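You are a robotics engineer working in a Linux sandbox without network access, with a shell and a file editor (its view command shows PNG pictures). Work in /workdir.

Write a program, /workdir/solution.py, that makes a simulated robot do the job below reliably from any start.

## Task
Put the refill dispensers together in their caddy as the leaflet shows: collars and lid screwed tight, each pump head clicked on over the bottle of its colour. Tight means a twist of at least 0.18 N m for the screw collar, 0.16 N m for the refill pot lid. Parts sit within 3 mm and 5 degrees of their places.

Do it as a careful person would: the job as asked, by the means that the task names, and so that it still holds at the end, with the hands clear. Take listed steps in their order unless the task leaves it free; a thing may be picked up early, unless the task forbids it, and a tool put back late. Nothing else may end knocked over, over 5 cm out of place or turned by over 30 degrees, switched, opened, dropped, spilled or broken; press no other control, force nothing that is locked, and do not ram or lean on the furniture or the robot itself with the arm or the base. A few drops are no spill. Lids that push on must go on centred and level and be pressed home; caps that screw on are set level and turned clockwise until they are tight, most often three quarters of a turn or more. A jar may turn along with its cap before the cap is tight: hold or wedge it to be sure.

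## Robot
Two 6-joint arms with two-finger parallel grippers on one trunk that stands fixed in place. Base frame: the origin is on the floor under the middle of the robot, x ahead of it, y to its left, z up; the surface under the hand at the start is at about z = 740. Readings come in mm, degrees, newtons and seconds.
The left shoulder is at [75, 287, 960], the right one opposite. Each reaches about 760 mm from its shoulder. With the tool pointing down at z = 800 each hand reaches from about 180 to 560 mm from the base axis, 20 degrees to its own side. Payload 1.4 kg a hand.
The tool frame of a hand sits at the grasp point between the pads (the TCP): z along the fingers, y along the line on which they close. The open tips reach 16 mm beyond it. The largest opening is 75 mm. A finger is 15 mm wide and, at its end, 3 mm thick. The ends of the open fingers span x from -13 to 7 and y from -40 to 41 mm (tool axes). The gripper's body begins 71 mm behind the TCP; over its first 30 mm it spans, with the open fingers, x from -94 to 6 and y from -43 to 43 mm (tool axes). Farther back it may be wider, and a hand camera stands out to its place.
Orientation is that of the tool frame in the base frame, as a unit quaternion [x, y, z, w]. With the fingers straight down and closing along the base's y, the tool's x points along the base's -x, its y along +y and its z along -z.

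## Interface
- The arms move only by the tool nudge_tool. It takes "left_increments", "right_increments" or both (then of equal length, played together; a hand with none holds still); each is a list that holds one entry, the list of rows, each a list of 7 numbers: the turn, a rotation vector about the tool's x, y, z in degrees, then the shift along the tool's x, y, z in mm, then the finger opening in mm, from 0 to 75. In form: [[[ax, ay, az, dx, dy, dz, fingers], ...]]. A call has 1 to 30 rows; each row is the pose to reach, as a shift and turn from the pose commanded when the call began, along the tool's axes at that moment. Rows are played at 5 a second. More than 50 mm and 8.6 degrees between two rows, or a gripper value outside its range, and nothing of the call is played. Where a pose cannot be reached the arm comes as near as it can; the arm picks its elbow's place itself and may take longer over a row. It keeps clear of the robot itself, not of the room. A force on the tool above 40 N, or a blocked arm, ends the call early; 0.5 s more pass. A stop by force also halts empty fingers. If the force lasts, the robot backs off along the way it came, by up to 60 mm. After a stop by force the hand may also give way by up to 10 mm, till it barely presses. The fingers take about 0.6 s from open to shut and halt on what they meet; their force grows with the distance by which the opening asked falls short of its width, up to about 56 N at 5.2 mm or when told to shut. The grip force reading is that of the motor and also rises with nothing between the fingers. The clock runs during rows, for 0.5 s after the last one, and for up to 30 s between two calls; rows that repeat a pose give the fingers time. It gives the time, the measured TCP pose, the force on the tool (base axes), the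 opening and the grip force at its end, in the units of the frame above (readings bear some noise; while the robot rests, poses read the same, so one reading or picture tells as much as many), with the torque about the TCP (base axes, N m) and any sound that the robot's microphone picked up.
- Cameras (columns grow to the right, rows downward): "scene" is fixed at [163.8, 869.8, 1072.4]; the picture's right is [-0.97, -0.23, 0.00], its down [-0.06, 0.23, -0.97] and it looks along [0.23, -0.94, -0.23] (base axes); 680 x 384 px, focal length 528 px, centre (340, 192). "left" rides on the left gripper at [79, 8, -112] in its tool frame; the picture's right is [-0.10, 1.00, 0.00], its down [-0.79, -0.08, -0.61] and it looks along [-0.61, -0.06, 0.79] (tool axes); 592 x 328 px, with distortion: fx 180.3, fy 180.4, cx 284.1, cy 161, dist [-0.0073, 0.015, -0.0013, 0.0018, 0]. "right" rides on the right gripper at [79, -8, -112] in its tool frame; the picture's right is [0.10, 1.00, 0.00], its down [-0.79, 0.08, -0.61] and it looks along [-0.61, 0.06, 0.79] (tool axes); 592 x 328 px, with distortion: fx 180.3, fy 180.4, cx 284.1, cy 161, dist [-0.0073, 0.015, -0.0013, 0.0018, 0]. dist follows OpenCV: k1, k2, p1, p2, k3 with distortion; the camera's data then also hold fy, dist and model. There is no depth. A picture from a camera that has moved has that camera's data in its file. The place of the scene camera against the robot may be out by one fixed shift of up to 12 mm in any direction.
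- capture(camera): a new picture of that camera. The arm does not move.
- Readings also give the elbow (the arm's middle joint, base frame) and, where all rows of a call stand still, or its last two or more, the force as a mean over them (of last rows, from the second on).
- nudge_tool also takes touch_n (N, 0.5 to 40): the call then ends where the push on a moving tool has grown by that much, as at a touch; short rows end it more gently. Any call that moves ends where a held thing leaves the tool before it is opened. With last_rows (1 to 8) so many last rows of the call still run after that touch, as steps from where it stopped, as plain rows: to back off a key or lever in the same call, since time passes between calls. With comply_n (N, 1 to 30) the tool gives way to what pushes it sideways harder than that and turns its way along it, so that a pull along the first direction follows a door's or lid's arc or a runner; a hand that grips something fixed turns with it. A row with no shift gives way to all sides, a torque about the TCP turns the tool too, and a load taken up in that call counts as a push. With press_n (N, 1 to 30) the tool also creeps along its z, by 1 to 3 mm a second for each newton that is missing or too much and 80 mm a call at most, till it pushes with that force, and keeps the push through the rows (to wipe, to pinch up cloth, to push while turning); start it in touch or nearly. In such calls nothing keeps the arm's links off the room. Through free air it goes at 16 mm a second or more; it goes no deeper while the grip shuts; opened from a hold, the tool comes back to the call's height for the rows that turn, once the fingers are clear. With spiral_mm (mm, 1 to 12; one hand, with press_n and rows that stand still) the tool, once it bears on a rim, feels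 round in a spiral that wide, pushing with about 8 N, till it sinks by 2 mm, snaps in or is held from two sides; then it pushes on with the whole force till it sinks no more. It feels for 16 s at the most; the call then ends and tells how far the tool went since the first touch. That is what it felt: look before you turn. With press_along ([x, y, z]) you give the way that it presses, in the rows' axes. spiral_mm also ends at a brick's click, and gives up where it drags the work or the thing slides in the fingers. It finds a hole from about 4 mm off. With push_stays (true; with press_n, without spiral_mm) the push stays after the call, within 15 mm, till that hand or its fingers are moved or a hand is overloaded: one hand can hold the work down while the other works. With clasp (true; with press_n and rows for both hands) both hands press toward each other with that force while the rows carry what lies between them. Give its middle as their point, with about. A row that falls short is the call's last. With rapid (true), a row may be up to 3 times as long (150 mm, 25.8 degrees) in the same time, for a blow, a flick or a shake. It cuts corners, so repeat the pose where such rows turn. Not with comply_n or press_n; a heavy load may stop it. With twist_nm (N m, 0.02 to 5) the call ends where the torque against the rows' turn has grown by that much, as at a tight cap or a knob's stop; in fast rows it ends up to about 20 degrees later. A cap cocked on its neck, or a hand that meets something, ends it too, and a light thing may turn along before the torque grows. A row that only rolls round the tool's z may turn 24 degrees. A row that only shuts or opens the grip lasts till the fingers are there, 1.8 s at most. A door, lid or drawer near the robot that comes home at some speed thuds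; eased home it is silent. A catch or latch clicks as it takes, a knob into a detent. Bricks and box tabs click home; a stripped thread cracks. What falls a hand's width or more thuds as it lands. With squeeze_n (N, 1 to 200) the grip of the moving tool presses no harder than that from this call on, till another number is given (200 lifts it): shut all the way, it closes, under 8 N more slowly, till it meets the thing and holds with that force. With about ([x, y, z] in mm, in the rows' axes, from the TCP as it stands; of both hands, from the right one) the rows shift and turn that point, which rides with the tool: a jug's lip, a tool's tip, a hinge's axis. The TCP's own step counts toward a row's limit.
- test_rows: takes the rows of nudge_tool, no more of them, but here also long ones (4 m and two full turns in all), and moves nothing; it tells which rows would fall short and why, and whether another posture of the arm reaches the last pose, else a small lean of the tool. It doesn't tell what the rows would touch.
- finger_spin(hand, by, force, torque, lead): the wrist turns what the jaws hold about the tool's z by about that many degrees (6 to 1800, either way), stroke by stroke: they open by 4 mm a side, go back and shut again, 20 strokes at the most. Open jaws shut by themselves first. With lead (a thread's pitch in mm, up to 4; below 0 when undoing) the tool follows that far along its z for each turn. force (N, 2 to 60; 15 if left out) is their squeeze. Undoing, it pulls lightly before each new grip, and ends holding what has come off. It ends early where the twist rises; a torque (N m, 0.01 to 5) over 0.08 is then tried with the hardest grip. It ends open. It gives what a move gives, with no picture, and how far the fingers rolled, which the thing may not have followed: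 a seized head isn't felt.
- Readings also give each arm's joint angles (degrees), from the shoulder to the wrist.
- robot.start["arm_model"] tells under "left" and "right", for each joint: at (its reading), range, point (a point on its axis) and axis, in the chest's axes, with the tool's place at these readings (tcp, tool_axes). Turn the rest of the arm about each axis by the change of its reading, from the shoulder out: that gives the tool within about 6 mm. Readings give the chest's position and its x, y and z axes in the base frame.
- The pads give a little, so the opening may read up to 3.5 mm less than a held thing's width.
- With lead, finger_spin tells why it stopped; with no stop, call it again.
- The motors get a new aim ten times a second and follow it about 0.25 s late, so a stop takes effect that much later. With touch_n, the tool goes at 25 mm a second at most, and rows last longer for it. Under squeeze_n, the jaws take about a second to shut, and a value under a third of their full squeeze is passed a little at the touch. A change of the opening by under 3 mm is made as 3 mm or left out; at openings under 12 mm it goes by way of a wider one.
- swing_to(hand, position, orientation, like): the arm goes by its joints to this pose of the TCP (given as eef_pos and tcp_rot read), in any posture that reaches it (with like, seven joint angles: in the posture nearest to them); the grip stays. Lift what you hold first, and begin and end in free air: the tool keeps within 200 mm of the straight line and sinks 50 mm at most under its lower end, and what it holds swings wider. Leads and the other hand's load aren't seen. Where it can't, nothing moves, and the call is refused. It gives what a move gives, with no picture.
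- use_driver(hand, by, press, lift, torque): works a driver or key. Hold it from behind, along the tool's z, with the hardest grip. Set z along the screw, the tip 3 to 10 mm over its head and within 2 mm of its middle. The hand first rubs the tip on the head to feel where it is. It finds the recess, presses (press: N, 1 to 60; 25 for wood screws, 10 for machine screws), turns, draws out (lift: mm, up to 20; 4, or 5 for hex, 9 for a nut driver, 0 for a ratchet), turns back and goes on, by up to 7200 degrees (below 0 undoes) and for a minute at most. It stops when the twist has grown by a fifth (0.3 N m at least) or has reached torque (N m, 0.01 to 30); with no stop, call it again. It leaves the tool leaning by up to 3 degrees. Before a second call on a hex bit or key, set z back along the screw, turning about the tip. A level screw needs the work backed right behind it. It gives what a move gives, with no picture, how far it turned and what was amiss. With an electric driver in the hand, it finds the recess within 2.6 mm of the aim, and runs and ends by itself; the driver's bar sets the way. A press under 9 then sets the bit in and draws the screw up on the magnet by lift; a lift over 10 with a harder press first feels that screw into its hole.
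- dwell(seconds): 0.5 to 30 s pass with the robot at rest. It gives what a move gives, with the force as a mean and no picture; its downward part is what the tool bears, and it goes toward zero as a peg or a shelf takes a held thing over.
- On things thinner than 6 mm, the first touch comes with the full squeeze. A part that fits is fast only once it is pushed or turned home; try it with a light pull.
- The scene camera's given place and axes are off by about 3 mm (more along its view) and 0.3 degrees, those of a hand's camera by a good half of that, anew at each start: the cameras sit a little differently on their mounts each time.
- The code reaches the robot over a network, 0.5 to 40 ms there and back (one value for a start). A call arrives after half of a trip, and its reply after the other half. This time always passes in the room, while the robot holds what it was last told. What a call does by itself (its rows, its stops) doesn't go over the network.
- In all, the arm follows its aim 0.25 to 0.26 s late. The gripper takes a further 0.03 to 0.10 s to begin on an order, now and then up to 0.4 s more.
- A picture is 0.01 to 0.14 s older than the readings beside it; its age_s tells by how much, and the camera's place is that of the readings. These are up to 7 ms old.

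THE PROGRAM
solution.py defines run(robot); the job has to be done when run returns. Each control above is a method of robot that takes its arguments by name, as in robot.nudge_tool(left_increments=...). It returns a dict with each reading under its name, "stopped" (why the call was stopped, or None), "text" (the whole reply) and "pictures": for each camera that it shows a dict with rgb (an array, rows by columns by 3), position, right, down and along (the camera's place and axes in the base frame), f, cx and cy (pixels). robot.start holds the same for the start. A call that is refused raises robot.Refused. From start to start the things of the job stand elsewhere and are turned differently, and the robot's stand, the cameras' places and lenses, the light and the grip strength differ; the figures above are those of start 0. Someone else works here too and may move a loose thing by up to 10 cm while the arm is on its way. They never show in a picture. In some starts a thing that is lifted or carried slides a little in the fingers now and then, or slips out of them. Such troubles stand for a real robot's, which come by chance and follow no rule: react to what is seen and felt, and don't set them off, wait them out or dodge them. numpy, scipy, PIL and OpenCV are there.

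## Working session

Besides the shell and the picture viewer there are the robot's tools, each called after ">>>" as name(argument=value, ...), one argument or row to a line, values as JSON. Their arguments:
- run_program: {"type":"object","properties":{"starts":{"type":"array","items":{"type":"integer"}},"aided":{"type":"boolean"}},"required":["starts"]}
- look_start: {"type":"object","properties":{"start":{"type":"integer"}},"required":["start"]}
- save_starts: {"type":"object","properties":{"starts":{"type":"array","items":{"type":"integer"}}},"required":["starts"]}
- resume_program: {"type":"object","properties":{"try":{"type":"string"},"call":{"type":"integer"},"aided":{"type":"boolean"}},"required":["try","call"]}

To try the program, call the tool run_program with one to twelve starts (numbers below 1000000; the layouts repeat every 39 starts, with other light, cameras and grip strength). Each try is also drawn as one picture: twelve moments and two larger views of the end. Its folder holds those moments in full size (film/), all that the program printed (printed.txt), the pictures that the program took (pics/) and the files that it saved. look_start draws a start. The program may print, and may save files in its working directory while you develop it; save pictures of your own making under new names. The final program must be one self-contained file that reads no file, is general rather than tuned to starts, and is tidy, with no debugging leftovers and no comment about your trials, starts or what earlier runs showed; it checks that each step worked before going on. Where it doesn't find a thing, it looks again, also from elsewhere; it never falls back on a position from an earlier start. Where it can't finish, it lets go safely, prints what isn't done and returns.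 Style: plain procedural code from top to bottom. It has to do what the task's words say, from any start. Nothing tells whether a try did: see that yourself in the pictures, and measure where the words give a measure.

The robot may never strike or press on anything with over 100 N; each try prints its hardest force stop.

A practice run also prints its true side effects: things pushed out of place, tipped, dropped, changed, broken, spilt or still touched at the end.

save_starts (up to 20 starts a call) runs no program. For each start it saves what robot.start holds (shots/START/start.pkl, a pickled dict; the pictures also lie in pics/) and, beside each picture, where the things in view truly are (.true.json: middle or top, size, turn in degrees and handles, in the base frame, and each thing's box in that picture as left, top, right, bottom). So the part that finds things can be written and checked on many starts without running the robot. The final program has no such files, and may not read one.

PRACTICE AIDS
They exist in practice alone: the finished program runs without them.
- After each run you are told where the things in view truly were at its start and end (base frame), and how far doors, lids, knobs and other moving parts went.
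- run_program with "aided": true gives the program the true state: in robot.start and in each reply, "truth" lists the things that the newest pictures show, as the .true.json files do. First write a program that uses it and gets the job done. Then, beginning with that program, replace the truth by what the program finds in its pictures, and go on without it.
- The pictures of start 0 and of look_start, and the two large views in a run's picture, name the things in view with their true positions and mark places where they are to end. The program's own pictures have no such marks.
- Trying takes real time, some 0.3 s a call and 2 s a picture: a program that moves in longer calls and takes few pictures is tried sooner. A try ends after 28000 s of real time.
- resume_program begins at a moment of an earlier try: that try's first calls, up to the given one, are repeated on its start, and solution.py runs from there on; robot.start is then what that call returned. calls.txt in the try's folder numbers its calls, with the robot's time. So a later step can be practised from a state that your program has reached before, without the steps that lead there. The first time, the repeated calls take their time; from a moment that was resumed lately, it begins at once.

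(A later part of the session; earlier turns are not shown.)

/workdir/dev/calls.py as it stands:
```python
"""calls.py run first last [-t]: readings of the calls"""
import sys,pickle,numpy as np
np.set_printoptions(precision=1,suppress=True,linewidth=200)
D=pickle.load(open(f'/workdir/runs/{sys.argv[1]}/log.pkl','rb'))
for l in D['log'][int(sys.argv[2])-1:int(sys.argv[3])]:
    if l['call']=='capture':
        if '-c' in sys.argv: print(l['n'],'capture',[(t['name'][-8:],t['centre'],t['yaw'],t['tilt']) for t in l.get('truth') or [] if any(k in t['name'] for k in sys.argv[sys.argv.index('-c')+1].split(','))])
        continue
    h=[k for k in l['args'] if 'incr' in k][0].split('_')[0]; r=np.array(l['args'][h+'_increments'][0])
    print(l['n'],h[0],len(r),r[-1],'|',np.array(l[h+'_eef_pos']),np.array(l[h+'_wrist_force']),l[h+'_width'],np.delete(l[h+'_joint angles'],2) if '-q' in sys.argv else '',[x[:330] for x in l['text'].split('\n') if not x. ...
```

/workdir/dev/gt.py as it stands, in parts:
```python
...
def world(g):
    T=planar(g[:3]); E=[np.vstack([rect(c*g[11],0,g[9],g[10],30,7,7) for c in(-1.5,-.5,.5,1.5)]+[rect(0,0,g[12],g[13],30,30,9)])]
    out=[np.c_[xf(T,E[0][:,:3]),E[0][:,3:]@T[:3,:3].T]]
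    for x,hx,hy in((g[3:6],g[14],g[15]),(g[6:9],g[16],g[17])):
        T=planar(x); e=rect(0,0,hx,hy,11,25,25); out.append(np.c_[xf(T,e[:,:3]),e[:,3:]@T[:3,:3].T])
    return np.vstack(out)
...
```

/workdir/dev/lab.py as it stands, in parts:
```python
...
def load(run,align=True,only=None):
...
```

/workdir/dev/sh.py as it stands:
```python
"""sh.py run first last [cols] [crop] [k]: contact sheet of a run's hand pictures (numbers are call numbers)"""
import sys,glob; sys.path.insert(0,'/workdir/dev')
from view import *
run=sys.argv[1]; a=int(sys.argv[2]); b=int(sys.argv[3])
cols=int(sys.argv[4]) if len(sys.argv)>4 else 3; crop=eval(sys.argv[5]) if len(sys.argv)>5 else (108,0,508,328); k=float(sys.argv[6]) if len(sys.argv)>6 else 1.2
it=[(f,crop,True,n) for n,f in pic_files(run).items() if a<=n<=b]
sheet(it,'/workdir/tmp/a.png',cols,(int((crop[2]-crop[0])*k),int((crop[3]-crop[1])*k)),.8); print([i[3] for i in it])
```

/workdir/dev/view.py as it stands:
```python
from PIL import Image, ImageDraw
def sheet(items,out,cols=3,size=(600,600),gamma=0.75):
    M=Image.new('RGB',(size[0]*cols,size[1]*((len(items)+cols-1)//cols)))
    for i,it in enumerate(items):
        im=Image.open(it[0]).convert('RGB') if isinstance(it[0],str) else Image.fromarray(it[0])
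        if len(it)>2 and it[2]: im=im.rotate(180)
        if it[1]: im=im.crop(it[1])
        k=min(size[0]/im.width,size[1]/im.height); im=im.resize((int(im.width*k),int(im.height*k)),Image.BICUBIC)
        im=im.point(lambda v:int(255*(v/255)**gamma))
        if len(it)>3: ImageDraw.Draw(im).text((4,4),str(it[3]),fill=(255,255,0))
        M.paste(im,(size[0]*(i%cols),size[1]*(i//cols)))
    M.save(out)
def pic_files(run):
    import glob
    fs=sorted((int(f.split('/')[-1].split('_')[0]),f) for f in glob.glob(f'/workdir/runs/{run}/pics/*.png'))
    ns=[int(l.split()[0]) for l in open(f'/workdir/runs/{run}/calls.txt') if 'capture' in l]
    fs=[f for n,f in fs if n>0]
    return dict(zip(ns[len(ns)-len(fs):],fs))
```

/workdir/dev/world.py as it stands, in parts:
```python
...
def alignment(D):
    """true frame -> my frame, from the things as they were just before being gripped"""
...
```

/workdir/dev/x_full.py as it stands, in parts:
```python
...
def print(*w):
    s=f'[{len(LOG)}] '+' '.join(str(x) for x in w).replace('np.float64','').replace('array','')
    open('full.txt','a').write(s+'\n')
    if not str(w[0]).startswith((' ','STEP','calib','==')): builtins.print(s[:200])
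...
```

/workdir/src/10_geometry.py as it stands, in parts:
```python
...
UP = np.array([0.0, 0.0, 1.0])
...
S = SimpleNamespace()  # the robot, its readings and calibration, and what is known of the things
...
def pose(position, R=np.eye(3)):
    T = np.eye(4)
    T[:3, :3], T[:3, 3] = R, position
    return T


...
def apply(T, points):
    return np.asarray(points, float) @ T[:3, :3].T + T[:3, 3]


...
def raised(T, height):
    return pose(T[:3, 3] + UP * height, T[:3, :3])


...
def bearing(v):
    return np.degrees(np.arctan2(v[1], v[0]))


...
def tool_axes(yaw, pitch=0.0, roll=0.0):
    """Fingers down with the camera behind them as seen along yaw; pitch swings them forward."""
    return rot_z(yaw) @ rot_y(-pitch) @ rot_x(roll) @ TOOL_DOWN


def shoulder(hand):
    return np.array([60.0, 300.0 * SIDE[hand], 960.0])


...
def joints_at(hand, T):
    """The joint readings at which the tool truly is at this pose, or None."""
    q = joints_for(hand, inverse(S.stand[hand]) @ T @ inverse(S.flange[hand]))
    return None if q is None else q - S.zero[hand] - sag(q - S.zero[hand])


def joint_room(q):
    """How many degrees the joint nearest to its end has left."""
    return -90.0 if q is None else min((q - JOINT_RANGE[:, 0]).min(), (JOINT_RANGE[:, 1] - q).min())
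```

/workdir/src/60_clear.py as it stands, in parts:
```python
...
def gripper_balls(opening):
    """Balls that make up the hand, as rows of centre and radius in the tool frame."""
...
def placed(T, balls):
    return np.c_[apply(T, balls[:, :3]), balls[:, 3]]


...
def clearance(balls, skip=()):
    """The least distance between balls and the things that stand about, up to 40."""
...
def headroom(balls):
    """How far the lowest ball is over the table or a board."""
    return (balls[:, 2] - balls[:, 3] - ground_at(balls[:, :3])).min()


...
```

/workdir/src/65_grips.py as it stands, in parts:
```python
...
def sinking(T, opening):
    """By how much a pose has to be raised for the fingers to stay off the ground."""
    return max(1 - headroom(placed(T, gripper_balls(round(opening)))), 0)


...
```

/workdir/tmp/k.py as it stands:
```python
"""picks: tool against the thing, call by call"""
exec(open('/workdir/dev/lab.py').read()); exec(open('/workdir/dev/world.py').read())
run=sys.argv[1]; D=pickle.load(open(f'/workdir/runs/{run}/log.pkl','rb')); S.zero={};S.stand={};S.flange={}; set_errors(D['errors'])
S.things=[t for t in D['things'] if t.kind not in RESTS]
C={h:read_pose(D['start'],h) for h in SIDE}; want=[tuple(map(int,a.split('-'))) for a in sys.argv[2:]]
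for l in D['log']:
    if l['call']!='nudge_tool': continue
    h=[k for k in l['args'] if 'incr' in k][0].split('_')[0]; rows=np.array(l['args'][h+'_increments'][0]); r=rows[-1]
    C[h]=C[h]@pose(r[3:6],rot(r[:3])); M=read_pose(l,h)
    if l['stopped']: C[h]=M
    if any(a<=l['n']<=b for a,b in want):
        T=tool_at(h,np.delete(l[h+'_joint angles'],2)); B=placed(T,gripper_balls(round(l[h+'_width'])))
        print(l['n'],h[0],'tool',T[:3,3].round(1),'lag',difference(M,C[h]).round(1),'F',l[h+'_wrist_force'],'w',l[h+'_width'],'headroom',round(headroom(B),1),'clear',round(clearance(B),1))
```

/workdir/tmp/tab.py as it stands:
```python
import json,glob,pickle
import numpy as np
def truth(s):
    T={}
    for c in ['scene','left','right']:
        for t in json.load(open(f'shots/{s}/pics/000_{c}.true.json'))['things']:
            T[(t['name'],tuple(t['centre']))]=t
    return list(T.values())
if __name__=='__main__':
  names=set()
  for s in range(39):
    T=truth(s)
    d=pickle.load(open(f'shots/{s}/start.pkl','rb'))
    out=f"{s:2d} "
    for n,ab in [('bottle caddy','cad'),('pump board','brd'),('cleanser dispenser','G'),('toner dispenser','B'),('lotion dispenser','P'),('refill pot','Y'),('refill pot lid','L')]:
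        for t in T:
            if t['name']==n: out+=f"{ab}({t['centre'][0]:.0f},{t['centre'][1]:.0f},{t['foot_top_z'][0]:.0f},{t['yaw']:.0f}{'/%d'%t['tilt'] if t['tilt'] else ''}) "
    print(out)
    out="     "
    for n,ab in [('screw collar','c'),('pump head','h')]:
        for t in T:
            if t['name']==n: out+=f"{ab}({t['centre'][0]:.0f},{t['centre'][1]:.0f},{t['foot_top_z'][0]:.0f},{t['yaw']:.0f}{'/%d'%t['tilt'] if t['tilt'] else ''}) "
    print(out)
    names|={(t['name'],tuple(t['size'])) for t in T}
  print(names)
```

```bash
cd /workdir; export OMP_NUM_THREADS=1 OPENBLAS_NUM_THREADS=1; cat dev/world.py | head -40; cat > tmp/g.py <<'E'
exec(open('/workdir/dev/lab.py').read())
vars(S).update(pickle.load(open('/workdir/runs/026_start65/state_512.pkl','rb')))
print([(t.kind,t.T[:3,3].round()) for t in S.things if t.kind in('rack','board','collar','leaflet','wall','head') and t.T is not None])
vars(S).update(pickle.load(open('/workdir/runs/026_start65/state_406.pkl','rb')))
c=[t for t in S.things if t.kind=='collar' and t.T[0,3]>600][0]
p=c.T[:3,3]; out=bearing(p-shoulder('right')); print(p,out)
for roll in (0,10,-10,15,-15):
  print('roll',roll)
  for pitch in np.arange(-45,61,7.5):
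    row=''
    for yaw in range(-150,151,10):
        R=tool_axes(out+yaw,pitch,roll); P=pose(p+10*UP-8*R[:,2],R); P=raised(P,sinking(P,47))
        room=min(joint_room(joints_at('right',raised(P,z))) for z in(0,45))
        B=placed(P,gripper_balls(47)); gap=min(clearance(np.vstack([B+[0,0,z,0] for z in(0,15,30,45)]),[c]),headroom(B[B[:,3]>0]))
        row+='   .' if room<2 else '   x' if gap<0 else f'{gap:4.0f}'
    if row.strip(' .'): print(f'{pitch:5.0f}',row)
E
python3 tmp/g.py
```

```text
KINDS={'bottle caddy':('caddy',None),'cleanser dispenser':('bottle','green'),'toner dispenser':('bottle','blue'),'lotion dispenser':('bottle','pink'),'refill pot':('pot','gold'),'refill pot lid':('lid','gold'),'screw collar':('collar','gold'),'pump head':('head',None),'pump insert':('insert','white'),'pump board':('board',None),'bottle board':('tray',None)}
def against(th,truth):
    ts=[t for n,L in truth.items() for t in L if n in KINDS and KINDS[n][0]==th.kind and KINDS[n][1] in (None,th.colour)]
    if not ts or th.T is None: return None
    c=apply(th.T,extent(th.kind)[0]); t=min(ts,key=lambda t:np.linalg.norm((c-t['centre'])[:2]))
    per={'bottle':90,'pot':90,'head':360,'caddy':360,'board':360,'tray':360}.get(th.kind,1e-3)
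    return np.r_[c-t['centre'],wrap(bearing(th.T[:,0])-t['yaw'],per),tilt_of(th.T)-t['tilt']]
def of(kind,colour=None): return [t for t in S.things if t.kind==kind and colour in(None,t.colour)]
def alignment(D):
    """true frame -> my frame, from the things as they were just before being gripped"""
    caps=[l for l in D['log'] if l['call']=='capture']; P=[];Q=[]
    for c,d in zip(caps,caps[1:]):
        for t,u in zip(c['things'],d['things']):
            if t[4] is None and u[4] is not None and t[3] is not None or (t[1]=='caddy' and t[4] is None and c['n']%5==0 and c['n']>100):
                ce=apply(t[3],extent(t[1])[0]); tr=[x['centre'] for x in c['truth'] if KINDS.get(x['name'],(0,))[0]==t[1] and np.linalg.norm(x['centre']-ce)<28]
                if tr: P.append(tr[0]); Q.append(ce)
    P=np.array(P);Q=np.array(Q); w=np.ones(len(P))
    for _ in range(6):
        p=(P*w[:,None]).sum(0)/w.sum(); q=(Q*w[:,None]).sum(0)/w.sum(); a=P-p;b=Q-q
        yaw=np.degrees(np.arctan2((w*(a[:,0]*b[:,1]-a[:,1]*b[:,0])).sum(),(w*(a[:,:2]*b[:,:2]).sum(1)).sum()))
        A=pose((q-rot_z(yaw)@p)*[1,1,0],rot_z(yaw)); r=np.linalg.norm((apply(A,P)-Q)[:,:2],axis=1); w=1/(1+(r/1.5)**2)
    return A,np.median(r)
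[('board', array([ 485., -197.,  740.])), ('rack', array([ 550., -196.,  748.])), ('leaflet', array([676., 144., 740.])), ('wall', array([400., 658., 740.])), ('wall', array([ 400., -571.,  740.])), ('collar', array([ 646., -272.,  740.])), ('collar', array([316., -87., 829.])), ('collar', array([ 405., -375.,  740.])), ('head', array([ 405., -177.,  748.])), ('head', array([ 456., -231.,  748.])), ('head', array([ 518., -336.,  749.]))]
[ 646.22 -272.11  740.  ] 2.723394656584553
roll 0
  -45    .   .   .   x   .   .   .   .   .   .   .   .   .   .   .   .   .   .   .   .   .   .   .   .   .   .   .   x   .   .   .
  -38    .   .   .   x   .   .   .   .   .   .   .   .   .   .   .   .   .   .   .   .   .   .   .   .   .   .   .   x   .   .   .
  -30    .   .   .   x   .   .   .   .   .   .   .   .   .   .   .   .   .   .   .   .   .   .   .   .   .   .   .   x   .   .   .
  -22    .   .   .   x   .   .   .   .   .   .   .   .   .   .   .   .   .   .   .   .   .   .   .   .   .   .   .   x   .   .   .
   30    .   .   .   .   .   .   .   .   .   .   .   x   x   x   x   x   x  11  17  15   .   .   .   .   .   .   .   .   .   .   .
   38    .   .   .   .   .   .   .   .   .   .   x   x   x   x   x   x   x   9   8   9   x   .   .   .   .   .   .   .   .   .   .
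   45    .   .   .   .   .   .   .   .   .   x   x   x   x   x   x   x   x   x   x   2   x   x   .   .   .   .   .   .   .   .   .
   52    .   .   .   .   .   .   .   .   .   x   x   x   x   x   x   x   x   x   x   x   x   x   .   .   .   .   .   .   .   .   .
   60    .   .   .   .   .   .   .   .   .   x   x   x   x   x   x   x   x   x   x   x   x   x   .   .   .   .   .   .   .   .   .
roll 10
  -45    .   .   .   .   x   .   .   .   .   .   .   .   .   .   .   .   .   .   .   .   .   .   .   .   .   .   .   .   x   .   .
  -38    .   .   .   .   x   .   .   .   .   .   .   .   .   .   .   .   .   .   .   .   .   .   .   .   .   .   .   .   x   .   .
  -30    .   .   .   .   x   .   .   .   .   .   .   .   .   .   .   .   .   .   .   .   .   .   .   .   .   .   .   .   .   .   .
  -22    .   .   .   .   x   .   .   .   .   .   .   .   .   .   .   .   .   .   .   .   .   .   .   .   .   .   .   .   .   .   .
  -15    .   .   .   .   1   .   .   .   .   .   .   .   .   .   .   .   .   .   .   .   .   .   .   .   .   .   .   .   .   .   .
   -8    .   .   .   .   8   .   .   .   .   .   .   .   .   .   .   .   .   .   .   .   .   .   .   .   .   .   .   .   .   .   .
   22    .   .   .   .   .   .   .   .   x   x   x   x   x   x   x   .   .   .   .   .   .   .   .   .   .   .   .   .   .   .   .
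   30    .   .   .   .   .   .   .   .   x   x   x   x   1   2   2   3  13  23   .   .   .   .   .   .   .   .   .   .   .   .   .
   38    .   .   .   .   .   .   .   .   x   x   x   x   x   x   x   0  12  13  14   .   .   .   .   .   .   .   .   .   .   .   .
   45    .   .   .   .   .   .   .   4   x   x   x   x   x   x   x   x   2   2   7   x   .   .   .   .   .   .   .   .   .   .   .
   52    .   .   .   .   .   .   .   1   x   x   x   x   x   x   x   x   x   x   x   x   x   .   .   .   .   .   .   .   .   .   .
   60    .   .   .   .   .   .   .   1   x   x   x   x   x   x   x   x   x   x   x   x   x   .   .   .   .   .   .   .   .   .   .
roll -10
  -45    .   .   .   .   .   .   .   .   .   .   .   .   .   .   .   .   .   .   .   .   .   .   .   .   .   .   x   .   .   .   .
  -38    .   .   .   .   .   .   .   .   .   .   .   .   .   .   .   .   .   .   .   .   .   .   .   .   .   .   x   x   .   .   .
  -30    .   .   .   .   .   .   .   .   .   .   .   .   .   .   .   .   .   .   .   .   .   .   .   .   .   .   x   x   .   .   .
  -22    .   .   .   .   .   .   .   .   .   .   .   .   .   .   .   .   .   .   .   .   .   .   .   .   .   .   x   x   .   .   .
  -15    .   .   .   .   .   .   .   .   .   .   .   .   .   .   .   .   .   .   .   .   .   .   .   .   .   .   x   x   .   .   .
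   -8    .   .   .   .   .   .   .   .   .   .   .   .   .   .   .   .   .   .   .   .   .   .   .   .   .   .   x   x   .   .   .
   22    .   .   .   .   .   .   .   .   .   .   .   .   .   .   .   .   x   x   6  16  13  11  12   .   .   .   .   .   .   .   .
   30    .   .   .   .   .   .   .   .   .   .   .   .   .   x   2   2   2   2   9  10   8   1   x   .   .   .   .   .   .   .   .
   38    .   .   .   .   .   .   .   .   .   .   .   .   x   x   x   x   x   x   3   2   3   x   x   x   .   .   .   .   .   .   .
   45    .   .   .   .   .   .   .   .   .   .   .   x   x   x   x   x   x   x   x   x   x   x   x   x   .   .   .   .   .   .   .
   52    .   .   .   .   .   .   .   .   .   .   x   x   x   x   x   x   x   x   x   x   x   x   x   x   .   .   .   .   .   .   .
   60    .   .   .   .   .   .   .   .   .   .   x   x   x   x   x   x   x   x   x   x   x   x   x   x   .   .   .   .   .   .   .
roll 15
  -45    .   .   .   .   x   x   .   .   .   .   .   .   .   .   .   .   .   .   .   .   .   .   .   .   .   .   .   .   .   .   .
  -38    .   .   .   .   x   x   .   .   .   .   .   .   .   .   .   .   .   .   .   .   .   .   .   .   .   .   .   .   .   .   .
  -30    .   .   .   .   x   x   .   .   .   .   .   .   .   .   .   .   .   .   .   .   .   .   .   .   .   .   .   .   .   .   .
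  -22    .   .   .   .   x   x   .   .   .   .   .   .   .   .   .   .   .   .   .   .   .   .   .   .   .   .   .   .   .   .   .
  -15    .   .   .   .   4   0   .   .   .   .   .   .   .   .   .   .   .   .   .   .   .   .   .   .   .   .   .   .   .   .   .
   -8    .   .   .   .   3  10  13   .   .   .   .   .   .   .   .   .   .   .   .   .   .   .   .   .   .   .   .   .   .   .   .
    0    .   .   .   .   4  10  13   .   .   .   .   .   .   .   .   .   .   .   .   .   .   .   .   .   .   .   .   .   .   .   .
    8    .   .   .   .   4  10  13  12   .   .   .   .   .   .   .   .   .   .   .   .   .   .   .   .   .   .   .   .   .   .   .
   15    .   .   .   .   .  10  13   6   x   x   x   .   .   .   .   .   .   .   .   .   .   .   .   .   .   .   .   .   .   .   .
   22    .   .   .   .   .   .  13   x   x   x   x   x   x   0   x   .   .   .   .   .   .   .   .   .   .   .   .   .   .   .   .
   30    .   .   .   .   .   .  13   x   x   x   x   x   1   2   1   9  20   .   .   .   .   .   .   .   .   .   .   .   .   .   .
   38    .   .   .   .   .   .  12   x   x   x   x   x   x   x   x   9  14  16   5   .   .   .   .   .   .   .   .   .   .   .   .
   45    .   .   .   .   .   .   .   x   x   x   x   x   x   x   x   3   3   2   6   x   .   .   .   .   .   .   .   .   .   .   .
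   52    .   .   .   .   .   .   .   x   x   x   x   x   x   x   x   x   x   x   1   x   .   .   .   .   .   .   .   .   .   .   .
   60    .   .   .   .   .   .   .   x   x   x   x   x   x   x   x   x   x   x   x   x   .   .   .   .   .   .   .   .   .   .   .
roll -15
  -45    .   .   .   .   .   .   .   .   .   .   .   .   .   .   .   .   .   .   .   .   .   .   .   .   .   x   x   .   .   .   .
  -38    .   .   .   .   .   .   .   .   .   .   .   .   .   .   .   .   .   .   .   .   .   .   .   .   .   x   x   .   .   .   .
  -30    .   .   .   .   .   .   .   .   .   .   .   .   .   .   .   .   .   .   .   .   .   .   .   .   .   x   x   .   .   .   .
  -22    .   .   .   .   .   .   .   .   .   .   .   .   .   .   .   .   .   .   .   .   .   .   .   .   .   x   x   x   .   .   .
  -15    .   .   .   .   .   .   .   .   .   .   .   .   .   .   .   .   .   .   .   .   .   .   .   .   .   x   x   x   .   .   .
   -8    .   .   .   .   .   .   .   .   .   .   .   .   .   .   .   .   .   .   .   .   .   .   .   .  11   x   x   x   .   .   .
    0    .   .   .   .   .   .   .   .   .   .   .   .   .   .   .   .   .   .   .   .   .   .   .   .  11   x   x   x   .   .   .
    8    .   .   .   .   .   .   .   .   .   .   .   .   .   .   .   .   .   .   .   .   .   .   .  12  11   x   x   x   .   .   .
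   15    .   .   .   .   .   .   .   .   .   .   .   .   .   .   .   .   .   .   .   .  14  11  10  11  12   2   .   .   .   .   .
   22    .   .   .   .   .   .   .   .   .   .   .   .   .   .   .   .   0   x   1  14  10   8   8  10  13   .   .   .   .   .   .
   30    .   .   .   .   .   .   .   .   .   .   .   .   .   .   x   1   1   2   2   6   4   4   x   x   x   .   .   .   .   .   .
   38    .   .   .   .   .   .   .   .   .   .   .   .   x   x   x   x   x   x   x   x   x   x   x   x   x   .   .   .   .   .   .
   45    .   .   .   .   .   .   .   .   .   .   .   x   x   x   x   x   x   x   x   x   x   x   x   x   .   .   .   .   .   .   .
   52    .   .   .   .   .   .   .   .   .   .   .   x   x   x   x   x   x   x   x   x   x   x   x   x   .   .   .   .   .   .   .
   60    .   .   .   .   .   .   .   .   .   .   .   x   x   x   x   x   x   x   x   x   x   x   x   x   .   .   .   .   .   .   .
```

```bash
cd /workdir; export OMP_NUM_THREADS=1 OPENBLAS_NUM_THREADS=1; cat > tmp/al.py <<'E'
exec(open('/workdir/dev/lab.py').read()); exec(open('/workdir/dev/world.py').read())
for r in sorted(glob.glob('/workdir/runs/02[36]_*')):
    D=pickle.load(open(r+'/log.pkl','rb'))
    try:
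        A,res=alignment(D); print(r[-12:],apply(A,[620,-300,740])-[620,-300,740],apply(A,[320,0,740])-[320,0,740],round(bearing(A[:,0]),2),round(res,1),D['errors'][:6])
    except Exception as e: print(r,e)
E
python3 tmp/al.py; sed -n 40,100p dev/world.py; cat tmp/p.py; python3 - <<'E'
import sys; sys.path.insert(0,'/workdir/tmp')
import os; os.chdir('/workdir')
from tab import *
for t in truth(26): print(t['name'],t['centre'],t['yaw'],t['size'],t['tilt'])
E
```

```text
s/023_start0 [-12.68  -4.94   0.  ] [-9.51 -1.8   0.  ] -0.6 0.7 [ 0.13  0.   -0.49  0.07 -0.9  -0.  ]
s/023_start1 [ -8.36 -10.09   0.  ] [-4.01 -5.8   0.  ] -0.82 1.1 [ 0.02  0.05  0.28  0.08 -1.12  0.01]
/023_start10 [-13.28 -12.11   0.  ] [-5.45 -4.47  0.  ] -1.48 1.2 [ 0.08  0.12 -1.87 -0.1  -0.96  0.02]
/023_start20 [-15.56 -17.69   0.  ] [-5.62 -8.07  0.  ] -1.87 0.8 [-0.    0.05  0.5   0.18 -0.97  0.  ]
s/023_start3 [-2.75 -6.8   0.  ] [ 3.27 -0.9   0.  ] -1.14 0.7 [-0.13  0.03  0.22 -0.   -1.17  0.01]
s/023_start9 [10.09  8.56  0.  ] [5.7  4.12 0.  ] 0.84 1.0 [-0.04 -0.02  1.15 -0.05 -1.01 -0.  ]
/026_start39 [-12.4   -4.42   0.  ] [-8.54 -0.62  0.  ] -0.73 1.3 [ 0.13  0.   -0.11  0.09 -0.93 -0.  ]
/026_start42 [-2.22 -5.55  0.  ] [ 3.39 -0.04  0.  ] -1.06 1.2 [-0.14  0.03  0.93 -0.11 -1.04  0.01]
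/026_start44 [-12.84 -10.07   0.  ] [-7.35 -4.67  0.  ] -1.04 1.0 [ 0.23  0.09 -2.34 -0.01 -1.06  0.01]
/026_start49 [-14.52 -11.73   0.  ] [-5.61 -3.08  0.  ] -1.68 1.3 [ 0.09  0.13 -1.97 -0.1  -0.95  0.02]
/026_start54 [-10.66  -4.92   0.  ] [-6.65 -0.96  0.  ] -0.76 1.0 [ 0.07 -0.    0.23  0.11 -0.86 -0.  ]
/026_start55 [10.83 -1.83  0.  ] [12.87  0.19  0.  ] -0.39 1.2 [-0.09  0.07 -0.29  0.08 -0.82  0.01]
/026_start65 [20.94 11.88  0.  ] [14.48  5.28  0.  ] 1.25 1.0 [-0.1  -0.16  0.49  0.06 -0.83 -0.03]
/026_start69 [-11.5  -19.82   0.  ] [-0.77 -9.46  0.  ] -2.01 1.1 [-0.04  0.06 -3.25  0.03 -1.18  0.01]
exec(open('/workdir/dev/lab.py').read()); exec(open('/workdir/dev/world.py').read())
def note(*w): pass
for n in sys.argv[1:]:
    D,V=load3(f'022_start{n}'); learn_wood(V); S.things=[]; S.working=None; S.holding=dict(left=None,right=None); S.caddy=new_thing('caddy',D['caddy']); find_furniture(V)
    w=share_maps(V,('wood',),744)[0]; print(n,'front',(w[:45:2,np.abs(YS)<300]>.7).mean(1).round(1))
    for T in rack_places(): print(against(new_thing('insert',T,'white'),D['truth']))
    for k,c in [('bottle',c) for c in('green','blue','pink')]+[('pot','gold'),('lid','gold')]+[('collar','gold')]*3+[('head',c) for c in('green','blue','pink')]: find(new_thing(k,None,c),V)
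    def show(th,goals,seated):
        t0=time.time(); takes,puts=stances(th,[(0,th.T)],False),stances(th,goals,True,seated); p=link(th.kind,takes,puts); t1=time.time()
        r=plan_relay(th,takes,puts) if p.cost>14 and takes else SimpleNamespace(total=np.inf); t2=time.time()
        v=viewpoint(centre(th),190+np.linalg.norm(extent(th.kind)[1]),[th])
        print(' ',th.kind,th.colour,centre(th).round(),len(takes),len(puts),*[f'{q.cost:.1f} {q.hand[0]} {q.take[0]},{q.take[1]} {q.put[0]},{q.put[1]} {q.goal[:2,3].round()} t{tilt_of(q.goal):.0f}' for q in (p,r) if hasattr(q,'hand')],f'tot {r.total:.1f} view {v[0]:.1f} {v[1]} time {t1-t0:.1f} {t2-t1:.1f} {time.time()-t2:.1f}')
    G=caddy_places(); show(S.caddy,G,False); S.caddy.T=G[0][1]; print(G[0][0],G[0][1][:2,3],bearing(G[0][1][:,0]))
    for k,c,p in [('pot',None,3)]+[(k,COLOURS[p] if k in('bottle','head') else None,p) for k in('bottle','insert','collar','head') for p in range(3)]+[('lid',None,3)]:
        th=next_of(k,c); show(th,[(0,seat_at(p,REST[k]))],True); th.seat=(p,HOME[k]); follow_caddy()
        if k in('lid','collar'): print('    ',best_strokes(th))
bottle caddy [470.0, 69.0, 755.0] -26.0 [256.0, 76.0, 30.0] 0
cleanser dispenser [526.0, 265.0, 795.0] -99.0 [40.0, 40.0, 94.0] 0
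pump insert [530.0, -135.0, 812.0] -90.0 [22.0, 22.0, 109.0] 0
toner dispenser [470.0, 415.0, 795.0] 144.0 [40.0, 40.0, 94.0] 0
pump insert [530.0, -205.0, 812.0] -90.0 [22.0, 22.0, 109.0] 0
lotion dispenser [471.0, 259.0, 795.0] 174.0 [40.0, 40.0, 94.0] 0
pump insert [530.0, -275.0, 812.0] -90.0 [22.0, 22.0, 109.0] 0
refill pot [434.0, 345.0, 776.0] -22.0 [40.0, 40.0, 56.0] 0
screw collar [460.0, -135.0, 756.0] -90.0 [31.0, 29.0, 17.0] 0
pump head [385.0, -192.0, 757.0] -9.0 [18.0, 35.0, 18.0] 0
screw collar [624.0, -180.0, 748.0] -145.0 [31.0, 29.0, 17.0] 0
pump head [430.0, -232.0, 757.0] -138.0 [18.0, 35.0, 18.0] 0
pump head [503.0, -353.0, 747.0] 6.0 [18.0, 35.0, 18.0] 90
refill pot lid [410.0, 282.0, 756.0] -85.0 [44.0, 44.0, 16.0] 0
bottle board [491.0, 336.0, 745.0] -99.0 [220.0, 200.0, 11.0] 0
```

```bash
cd /workdir; for s in 49 42 54; do echo "=== $s"; grep -v -E "refit|load|find|==|hover|touch|wiggle|down|  shut|seat|tighten|stroke|calib|STEP" runs/026_start$s/full.txt | cut -c1-200; done
```

```text
=== 49
[63]   lettering 1 1.1951474
[65]  plan caddy None [ 456.57 -122.22  755.16] 0 12 9 8 [((3.2), 'right', (270, (7.5)), (270, (7.5)), ([315.,   0., 740.]))] inf
[88]  plan pot gold [420.16 233.82 776.  ] 0 88 36 10 [((4.7), 'left', (180, (0.0)), (270, (0.0)), ([297.71,  90.73, 748.04]))] inf
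[145]  plan bottle green [506.03 111.52 795.  ] 0 82 22 47 [((1.0), 'left', (270, (7.5)), (270, (7.5)), ([332.79, -95.19, 747.7 ]))] inf
[173]  plan bottle blue [513.07 256.61 795.  ] 0 -1 33 39 [((2.1), 'left', (0, (15.0)), (180, (15.0)), ([321.48, -33.11, 747.51]))] inf
[208]  plan bottle pink [617.21 132.23 787.  ] 0 101 9 31 [((4.1), 'left', (270, (30.0)), (180, (30.0)), ([309.97,  26.8 , 747.3 ]))] inf
[245]  plan insert white [ 512.95 -435.94  812.87] 0 -91 81 211 [((0.7), 'right', (75, (15.0)), (270, (15.0)), ([331.29, -94.67, 761.46]))] inf
[283]  plan insert white [ 513.32 -365.86  812.84] 0 -91 102 226 [((0.7), 'right', (75, (15.0)), (270, (15.0)), ([320.24, -30.91, 761.36]))] inf
[290] an insert into the blue bottle: the fingers shut to 21 mm instead of 12 mm
[296]  plan insert white [ 512.96 -364.74  812.77] 0 -91 104 225 [((0.7), 'right', (105, (15.0)), (270, (15.0)), ([320.14, -30.93, 761.38]))] inf
[309] an insert into the blue bottle: the fingers shut to 21 mm instead of 12 mm
[315]  plan insert white [ 513.52 -364.23  812.73] 0 -91 103 227 [((0.7), 'right', (60, (15.0)), (270, (15.0)), ([319.74, -30.08, 761.4 ]))] inf
[325] an insert into the blue bottle: the fingers shut to 21 mm instead of 12 mm
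[331]  plan insert white [ 513.22 -364.74  812.59] 0 -91 104 227 [((1.2), 'right', (30, (15.0)), (270, (15.0)), ([320.05, -30.51, 761.41]))] inf
[338] an insert into the blue bottle: the fingers shut to 21 mm instead of 12 mm
[344]  plan insert white [ 513.55 -365.31  812.53] 0 -91 103 227 [((0.9), 'right', (120, (15.0)), (270, (15.0)), ([319.95, -30.56, 761.42]))] inf
[351] an insert into the blue bottle: the fingers shut to 21 mm instead of 12 mm
[357]  plan insert white [ 516.51 -364.9   812.51] 0 -91 98 227 [((0.7), 'right', (90, (15.0)), (270, (15.0)), ([319.9 , -30.31, 761.44]))] inf
[394]  plan insert white [ 516.52 -294.76  812.78] 0 -91 107 231 [((0.7), 'right', (90, (15.0)), (285, (15.0)), ([309.25,  29.55, 761.33]))] inf
[432]  plan collar gold [ 445.77 -364.21  756.5 ] 0 41 74 259 [((1.7), 'right', (225, (-7.5)), (270, (-7.5)), ([331.01, -91.58, 835.76]))] inf
[509]  plan collar gold [ 447.29 -293.67  756.5 ] 0 8 97 262 [((1.7), 'right', (90, (-7.5)), (270, (-7.5)), ([319.16, -32.39, 835.6 ]))] inf
[581]  plan collar gold [ 606.35 -385.14  748.5 ] 0 48 5 266 [((4.4), 'right', (240, (30.0)), (315, (30.0)), ([308.4 ,  29.68, 835.49]))] inf
[595]  plan collar gold [ 606.35 -385.2   748.5 ] 0 14 7 264 [((4.9), 'right', (45, (30.0)), (315, (30.0)), ([308.23,  31.77, 835.35]))] inf
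[599] a collar on the pink bottle: it is not where it was
[605]  plan collar gold [ 605.37 -384.85  748.5 ] 0 4 6 265 [((10.1), 'right', (285, (22.5)), (285, (22.5)), ([308.42,  31.8 , 835.22]))] inf
[607] a collar on the pink bottle: it is not where it was
[614]  plan collar gold [ 605.46 -385.27  748.5 ] 0 56 9 265 [((6.3), 'right', (45, (-15.0)), (240, (-15.0)), ([308.68,  31.11, 835.11]))] inf
[616] a collar on the pink bottle: something is in the way
[622]  plan collar gold [ 605.38 -384.77  748.5 ] 0 61 6 265 [((10.2), 'right', (0, (30.0)), (315, (30.0)), ([308.56,  32.16, 835.01]))] inf
[624] a collar on the pink bottle: it is not where it was
[630]  plan collar gold [ 605.41 -385.16  748.5 ] 0 33 6 265 [((12.9), 'right', (255, (45.0)), (330, (45.0)), ([308.48,  31.85, 834.93]))] inf
[725]  plan head green [ 367.94 -369.55  757.  ] 0 -143 69 52 [((7.2), 'right', (65, (-22.5)), (65, (-22.5)), ([329.32, -91.33, 866.36]))] inf
[739]  plan head green [ 367.87 -369.02  757.  ] 0 -144 68 52 [((12.2), 'right', (65, (-22.5)), (65, (-22.5)), ([329.61, -90.37, 866.3 ]))] inf
[753]  plan head green [ 367.48 -369.37  757.  ] 0 -143 68 52 [((17.2), 'right', (65, (-22.5)), (65, (-22.5)), ([329.93, -90.2 , 866.27])), ((0.6), 'right', (115, (0.0)), (115, (0.0)), ([ 405., -360.,
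[767]  plan head green [ 367.7  -369.51  757.  ] 0 -149 69 52 [((4.6), 'right', (262, (-15.0)), (262, (-15.0)), ([330.01, -89.88, 866.21]))] inf
[781]  plan head green [ 367.5  -368.93  757.  ] 0 -144 68 52 [((17.2), 'right', (65, (-22.5)), (65, (-22.5)), ([329.77, -90.05, 866.13])), ((1.3), 'right', (90, (-7.5)), (90, (-7.5)), ([ 405., -360.,
[795]  plan head green [ 367.27 -369.4   757.  ] 0 -144 68 52 [((17.3), 'right', (65, (-22.5)), (65, (-22.5)), ([330.29, -90.36, 866.03])), ((0.8), 'right', (65, (0.0)), (65, (0.0)), ([ 405., -345.,  
[805] Not done: the green head on its bottle; the blue head on its bottle; the pink head on its bottle; the lid on the pot
=== 42
[62]   lettering 1 1.3511814
[64]   lettering 1 nan
[66]   lettering 1 1.3210953
[68]  plan caddy None [410.45  41.16 755.18] 0 8 10 6 [((6.0), 'left', (270, (7.5)), (270, (7.5)), ([315.,  75., 740.]))] inf
[87]  plan pot gold [393.09 380.08 776.  ] 0 9 15 9 [((5.8), 'left', (270, (-7.5)), (270, (-7.5)), ([311.76, 172.31, 747.99]))] inf
[144]  plan bottle green [513.8  277.65 795.  ] 0 76 27 27 [((0.4), 'left', (270, (7.5)), (270, (7.5)), ([311.26, -12.98, 747.99]))] inf
[175]  plan bottle blue [448.64 419.33 795.  ] 0 70 15 28 [((2.6), 'left', (0, (15.0)), (180, (15.0)), ([312.27,  47.61, 747.94]))] inf
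[210]  plan bottle pink [488.17 355.29 795.  ] 0 99 36 27 [((2.3), 'left', (270, (15.0)), (180, (15.0)), ([311.5 , 109.35, 747.58]))] inf
[239]  plan insert white [ 477.73 -279.98  812.74] 0 -91 126 226 [((0.7), 'right', (90, (15.0)), (285, (15.0)), ([311.97, -15.52, 761.68]))] inf
[246] an insert into the green bottle: the fingers shut to 0 mm instead of 12 mm
[252]  plan insert white [ 473.39 -279.39  812.39] 0 -91 130 226 [((0.8), 'right', (105, (15.0)), (285, (15.0)), ([312.43, -11.41, 761.67]))] inf
[285]  plan insert white [ 476.72 -210.26  812.7 ] 0 -91 125 216 [((0.9), 'right', (105, (15.0)), (285, (15.0)), ([312.44,  49.67, 761.56]))] inf
[324]  plan insert white [ 478.98 -139.86  812.75] 0 -91 124 189 [((1.6), 'right', (105, (22.5)), (285, (22.5)), ([311.8 , 111.7 , 761.62]))] inf
[363]  plan collar gold [ 391.45 -300.17  756.5 ] 0 25 134 269 [((0.4), 'right', (270, (0.0)), (270, (0.0)), ([313.2 , -12.39, 835.75]))] inf
[437]  plan collar gold [ 408.82 -137.09  756.5 ] 0 22 92 253 [((1.4), 'right', (90, (0.0)), (270, (0.0)), ([311.62,  48.45, 835.72]))] inf
[439] a collar on the blue bottle: it is not where it was
[449]  plan collar gold [ 391.43 -229.05  756.5 ] 0 8 137 250 [((0.9), 'right', (75, (7.5)), (285, (7.5)), ([311.5 ,  50.57, 835.7 ]))] inf
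[528]  plan collar gold [ 564.99 -303.36  748.5 ] 0 15 55 244 [((1.0), 'right', (15, (15.0)), (285, (15.0)), ([311.14, 110.6 , 835.76]))] inf
[541]  plan collar gold [ 563.72 -303.66  748.5 ] 0 19 50 241 [((1.2), 'right', (30, (15.0)), (285, (15.0)), ([311.9 , 111.73, 835.76]))] inf
[554]  plan collar gold [ 564.02 -303.62  748.5 ] 0 40 54 239 [((1.5), 'right', (30, (15.0)), (285, (15.0)), ([312.32, 112.67, 835.78]))] inf
[567]  plan collar gold [ 561.71 -302.23  748.5 ] 0 32 56 240 [((1.4), 'right', (255, (15.0)), (285, (15.0)), ([311.96, 111.08, 835.79]))] inf
[581]  plan collar gold [ 560.12 -303.05  748.5 ] 0 -7 56 241 [((1.8), 'right', (270, (15.0)), (285, (15.0)), ([311.98, 112.18, 835.79]))] inf
[595]  plan collar gold [ 556.89 -302.29  748.5 ] 0 19 59 241 [((1.9), 'right', (330, (22.5)), (285, (22.5)), ([312.18, 111.83, 835.84]))] inf
[597] a collar on the pink bottle: it is not where it was
[600] Not done: a collar on the pink bottle; the green head on its bottle; the blue head on its bottle; the pink head on its bottle; the lid on the pot
=== 54
[62]   lettering 1 12.836581
[64]  plan caddy None [395.19  33.52 755.04] 0 -17 12 8 [((1.6), 'left', (270, (7.5)), (270, (7.5)), ([315.,  15., 740.]))] inf
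[90]  plan pot gold [338.75 323.87 776.  ] 0 -3 22 9 [((4.1), 'left', (0, (0.0)), (270, (0.0)), ([315.18, 108.82, 748.08]))] inf
[117]  plan bottle green [351.66 240.26 795.  ] 0 77 39 35 [((0.4), 'left', (270, (7.5)), (270, (7.5)), ([314.82, -76.64, 748.41]))] inf
[144]  plan bottle blue [458.44 362.65 795.  ] 0 89 36 30 [((2.2), 'left', (270, (15.0)), (180, (15.0)), ([315.12, -14.95, 748.4 ]))] inf
[179]  plan bottle pink [570.07 332.7  787.  ] 0 41 12 25 [((2.4), 'left', (0, (15.0)), (180, (15.0)), ([314.35,  46.19, 748.12]))] inf
[212]  plan insert white [ 468.41 -329.48  812.61] 0 -91 135 211 [((0.5), 'right', (90, (7.5)), (270, (7.5)), ([314.87, -77.78, 762.21]))] inf
[245]  plan insert white [ 469.7  -260.35  812.56] 0 -91 134 231 [((0.8), 'right', (90, (7.5)), (285, (7.5)), ([315.31, -13.93, 762.  ]))] inf
[283]  plan insert white [ 470.14 -190.    812.49] 0 -91 132 227 [((0.9), 'right', (105, (15.0)), (285, (15.0)), ([314.93,  48.  , 761.8 ]))] inf
[318]  plan collar gold [ 328.76 -350.28  756.5 ] 0 18 167 262 [((0.1), 'right', (330, (0.0)), (270, (0.0)), ([315.67, -75.43, 836.06]))] inf
[387]  plan collar gold [ 418.26 -251.6   756.5 ] 0 41 30 265 [((4.4), 'right', (90, (-15.0)), (240, (-15.0)), ([314.65, -14.05, 835.81]))] inf
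[390] a collar on the blue bottle: it is not where it was
[426] a collar on the blue bottle: the caddy is not to be seen
[462] a collar on the blue bottle: the caddy is not to be seen
[498] a collar on the blue bottle: the caddy is not to be seen
[534] a collar on the blue bottle: the caddy is not to be seen
[570] a collar on the blue bottle: the caddy is not to be seen
[573] Not done: a collar on the blue bottle; a collar on the pink bottle; the green head on its bottle; the blue head on its bottle; the pink head on its bottle; the lid on the pot
```

```bash
cd /workdir; export OMP_NUM_THREADS=1 OPENBLAS_NUM_THREADS=1; awk -F'[][]' '$2>=245 && $2<=256 || $2>=281 && $2<=311' runs/026_start49/full.txt | cut -c1-170; python3 tmp/k.py 026_start49 246-256 284-292; python3 dev/calls.py 026_start49 283 292 -c insert | grep capture | cut -c1-300;  rm -f tmp/a.png; python3 dev/sh.py 026_start49 282 300 4
```

```text
[245]   refit insert 74 0.85 0.005 [-1.81 -0.54 -0.   -0.   -0.01 -0.  ]
[245]  plan insert white [ 512.95 -435.94  812.87] 0 -91 81 211 [((0.7), 'right', (75, (15.0)), (270, (15.0)), ([331.29, -94.67, 761.46]))] inf
[247]   refit insert 61 0.66 0.0 [ 0.96 -0.58  0.    0.05 -0.02 -0.  ]
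[247]   refit insert 61 0.67 -0.001 [ 0.13  0.05 -0.    0.05 -0.02 -0.  ]
[249]   refit insert 62 0.74 -0.009 [ 0.46 -0.16 -0.01  0.02 -0.03 -0.  ]
[249]   refit insert 122 0.73 -0.008 [ 0.03  0.12 -0.    0.05 -0.04 -0.  ]
[252]   refit insert 32 0.77 -0.001 [ 0.33  0.47 -0.03  0.04 -0.01 -0.  ]
[252]   shut 10.8 [ 0.56  0.49 -0.13 -0.03  0.12 -0.09]
[255]   refit caddy 44 0.87 -0.0 [-0.08  1.93  0.    0.    0.    0.26]
[281]   refit caddy 40 0.94 0.001 [-0.43  0.92  0.07  0.01 -0.    0.02]
[281]   refit bottle 73 0.94 0.005 [-0.23 -0.81 -0.01 -0.01 -0.01  0.41]
[281]   refit insert 59 0.91 -0.012 [ 0.21 -0.02  3.04  0.33  0.1   0.  ]
[281]   seat True [ 0.21 -0.02  3.04  0.33  0.1   0.  ]
[281] == checkpoint 281 an insert into the blue bottle 46
[281] STEP an insert into the blue bottle
[283]   refit insert 77 0.79 -0.03 [-2.96 -0.42 -0.03  0.02 -0.01 -0.  ]
[283]  plan insert white [ 513.32 -365.86  812.84] 0 -91 102 226 [((0.7), 'right', (75, (15.0)), (270, (15.0)), ([320.24, -30.91, 761.36]))] inf
[285]   refit insert 61 0.72 -0.006 [ 2.6  -0.13  0.    0.02 -0.01 -0.  ]
[285]   refit insert 61 0.72 -0.005 [ 0.02  0.01 -0.01  0.01 -0.01 -0.  ]
[287]   refit insert 63 0.76 -0.009 [-0.15 -0.37 -0.01  0.04 -0.02 -0.  ]
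[287]   refit insert 124 0.72 -0.009 [ 0.12  0.16 -0.03  0.06 -0.03 -0.  ]
[290] an insert into the blue bottle: the fingers shut to 21 mm instead of 12 mm
[294]   refit caddy 25 0.91 0.0 [-0.06 -0.01  0.02 -0.   -0.   -0.07]
[296]   refit insert 78 0.82 -0.02 [-2.87  1.57 -0.02 -0.02 -0.   -0.  ]
[296]  plan insert white [ 512.96 -364.74  812.77] 0 -91 104 225 [((0.7), 'right', (105, (15.0)), (270, (15.0)), ([320.14, -30.93, 761.38]))] inf
[298]   refit insert 58 0.71 0.001 [ 1.84 -0.53  0.01 -0.01  0.   -0.  ]
[298]   refit insert 58 0.71 0.001 [ 0.01 -0.01  0.   -0.01  0.   -0.  ]
[300]   refit insert 64 0.69 0.003 [-0.31 -0.07  0.    0.01  0.02 -0.  ]
[300]   refit insert 123 0.72 0.0 [ 0.22  0.08 -0.02 -0.    0.02 -0.  ]
[309] an insert into the blue bottle: the fingers shut to 21 mm instead of 12 mm
246 r tool [ 512.4 -435.3  906.9] lag [ 1.3 -0.2  0.9 -0.1 -0.2 -0.1] F [-4.5, 1.8, -0.4] w 29.2 headroom 141.5 clear 40.0
248 r tool [ 511.8 -436.9  872.2] lag [ 0.7 -0.2  3.  -0.1 -0.2 -0.1] F [-2.4, 1.3, -0.3] w 29.2 headroom 106.9 clear 16.2
250 r tool [ 512.  -435.5  861. ] lag [ 0.  -0.4  4.3  0.1 -0.1  0. ] F [-0.2, 0.3, 1.0] w 29.2 headroom 95.7 clear 5.1
251 r tool [ 512.9 -436.6  861. ] lag [ 1.2 -0.8  3.9 -0.  -0.4 -0.1] F [1.4, -1.5, 2.1] w 10.8 headroom 95.7 clear 5.1
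253 r tool [ 513.  -436.3  951.5] lag [ 1.1 -1.   2.2 -0.  -0.5 -0.1] F [-4.2, 1.2, -1.2] w 10.8 headroom 186.2 clear 40.0
254 r tool [329.8 -94.9 963.3] lag [ 0.8 -0.4  0.  -0.2  0.4 -0.1] F [1.9, 1.2, -0.1] w 10.8 headroom 206.0 clear 40.0
256 r tool [329.7 -94.1 963.3] lag [ 0.2 -1.5 -0.5 -0.2  0.4 -0.3] F [0.7, -0.5, 0.0] w 10.8 headroom 206.0 clear 40.0
284 r tool [ 512.5 -364.3  907.6] lag [ 1.1  0.7  1.9  0.2 -0.5  0.1] F [-1.8, 1.7, -0.7] w 28.4 headroom 142.2 clear 40.0
286 r tool [ 513.5 -365.6  872. ] lag [ 0.4  2.1  3.2  0.2 -0.4  0.2] F [1.5, -0.5, 3.6] w 28.4 headroom 106.8 clear 16.1
288 r tool [ 513.6 -366.2  861.1] lag [ 0.5  0.6  3.9 -0.2 -0.3 -0. ] F [-0.4, 0.3, 1.0] w 28.4 headroom 95.8 clear 5.2
289 r tool [ 513.2 -365.8  859. ] lag [ 0.3  0.6  2.1  0.2 -0.2  0.1] F [2.0, 0.6, 1.5] w 20.9 headroom 93.7 clear 3.1
290 r tool [ 513.2 -365.8  859. ] lag [ 0.3  0.5  2.   0.  -0.2  0. ] F [2.5, 0.1, 1.0] w 29.2 headroom 93.6 clear 3.0
291 r tool [ 513.1 -366.1  859. ] lag [ 0.3  0.1  0.4  0.   0.  -0. ] F [-0.3, 0.1, -0.6] w 29.2 headroom 93.7 clear 3.1
292 r tool [ 512.5 -365.4  905.1] lag [-0.2 -0.2 -4.   0.   0.3 -0.1] F [-0.8, 0.5, -1.0] w 29.2 headroom 139.8 clear 40.0
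283 capture [('p insert', [530.0, -285.0, 812.0], -90.0, 0), ('p insert', [530.0, -355.0, 812.0], -90.0, 0), ('p insert', [340.0, -89.0, 816.0], -64.0, 0)]
285 capture [('p insert', [530.0, -285.0, 812.0], -90.0, 0), ('p insert', [530.0, -355.0, 812.0], -90.0, 0), ('p insert', [340.0, -89.0, 816.0], -64.0, 0)]
287 capture [('p insert', [530.0, -285.0, 812.0], -90.0, 0), ('p insert', [530.0, -355.0, 812.0], -90.0, 0), ('p insert', [340.0, -89.0, 816.0], -64.0, 0)]
[283, 285, 287, 294, 296, 298, 300]
```

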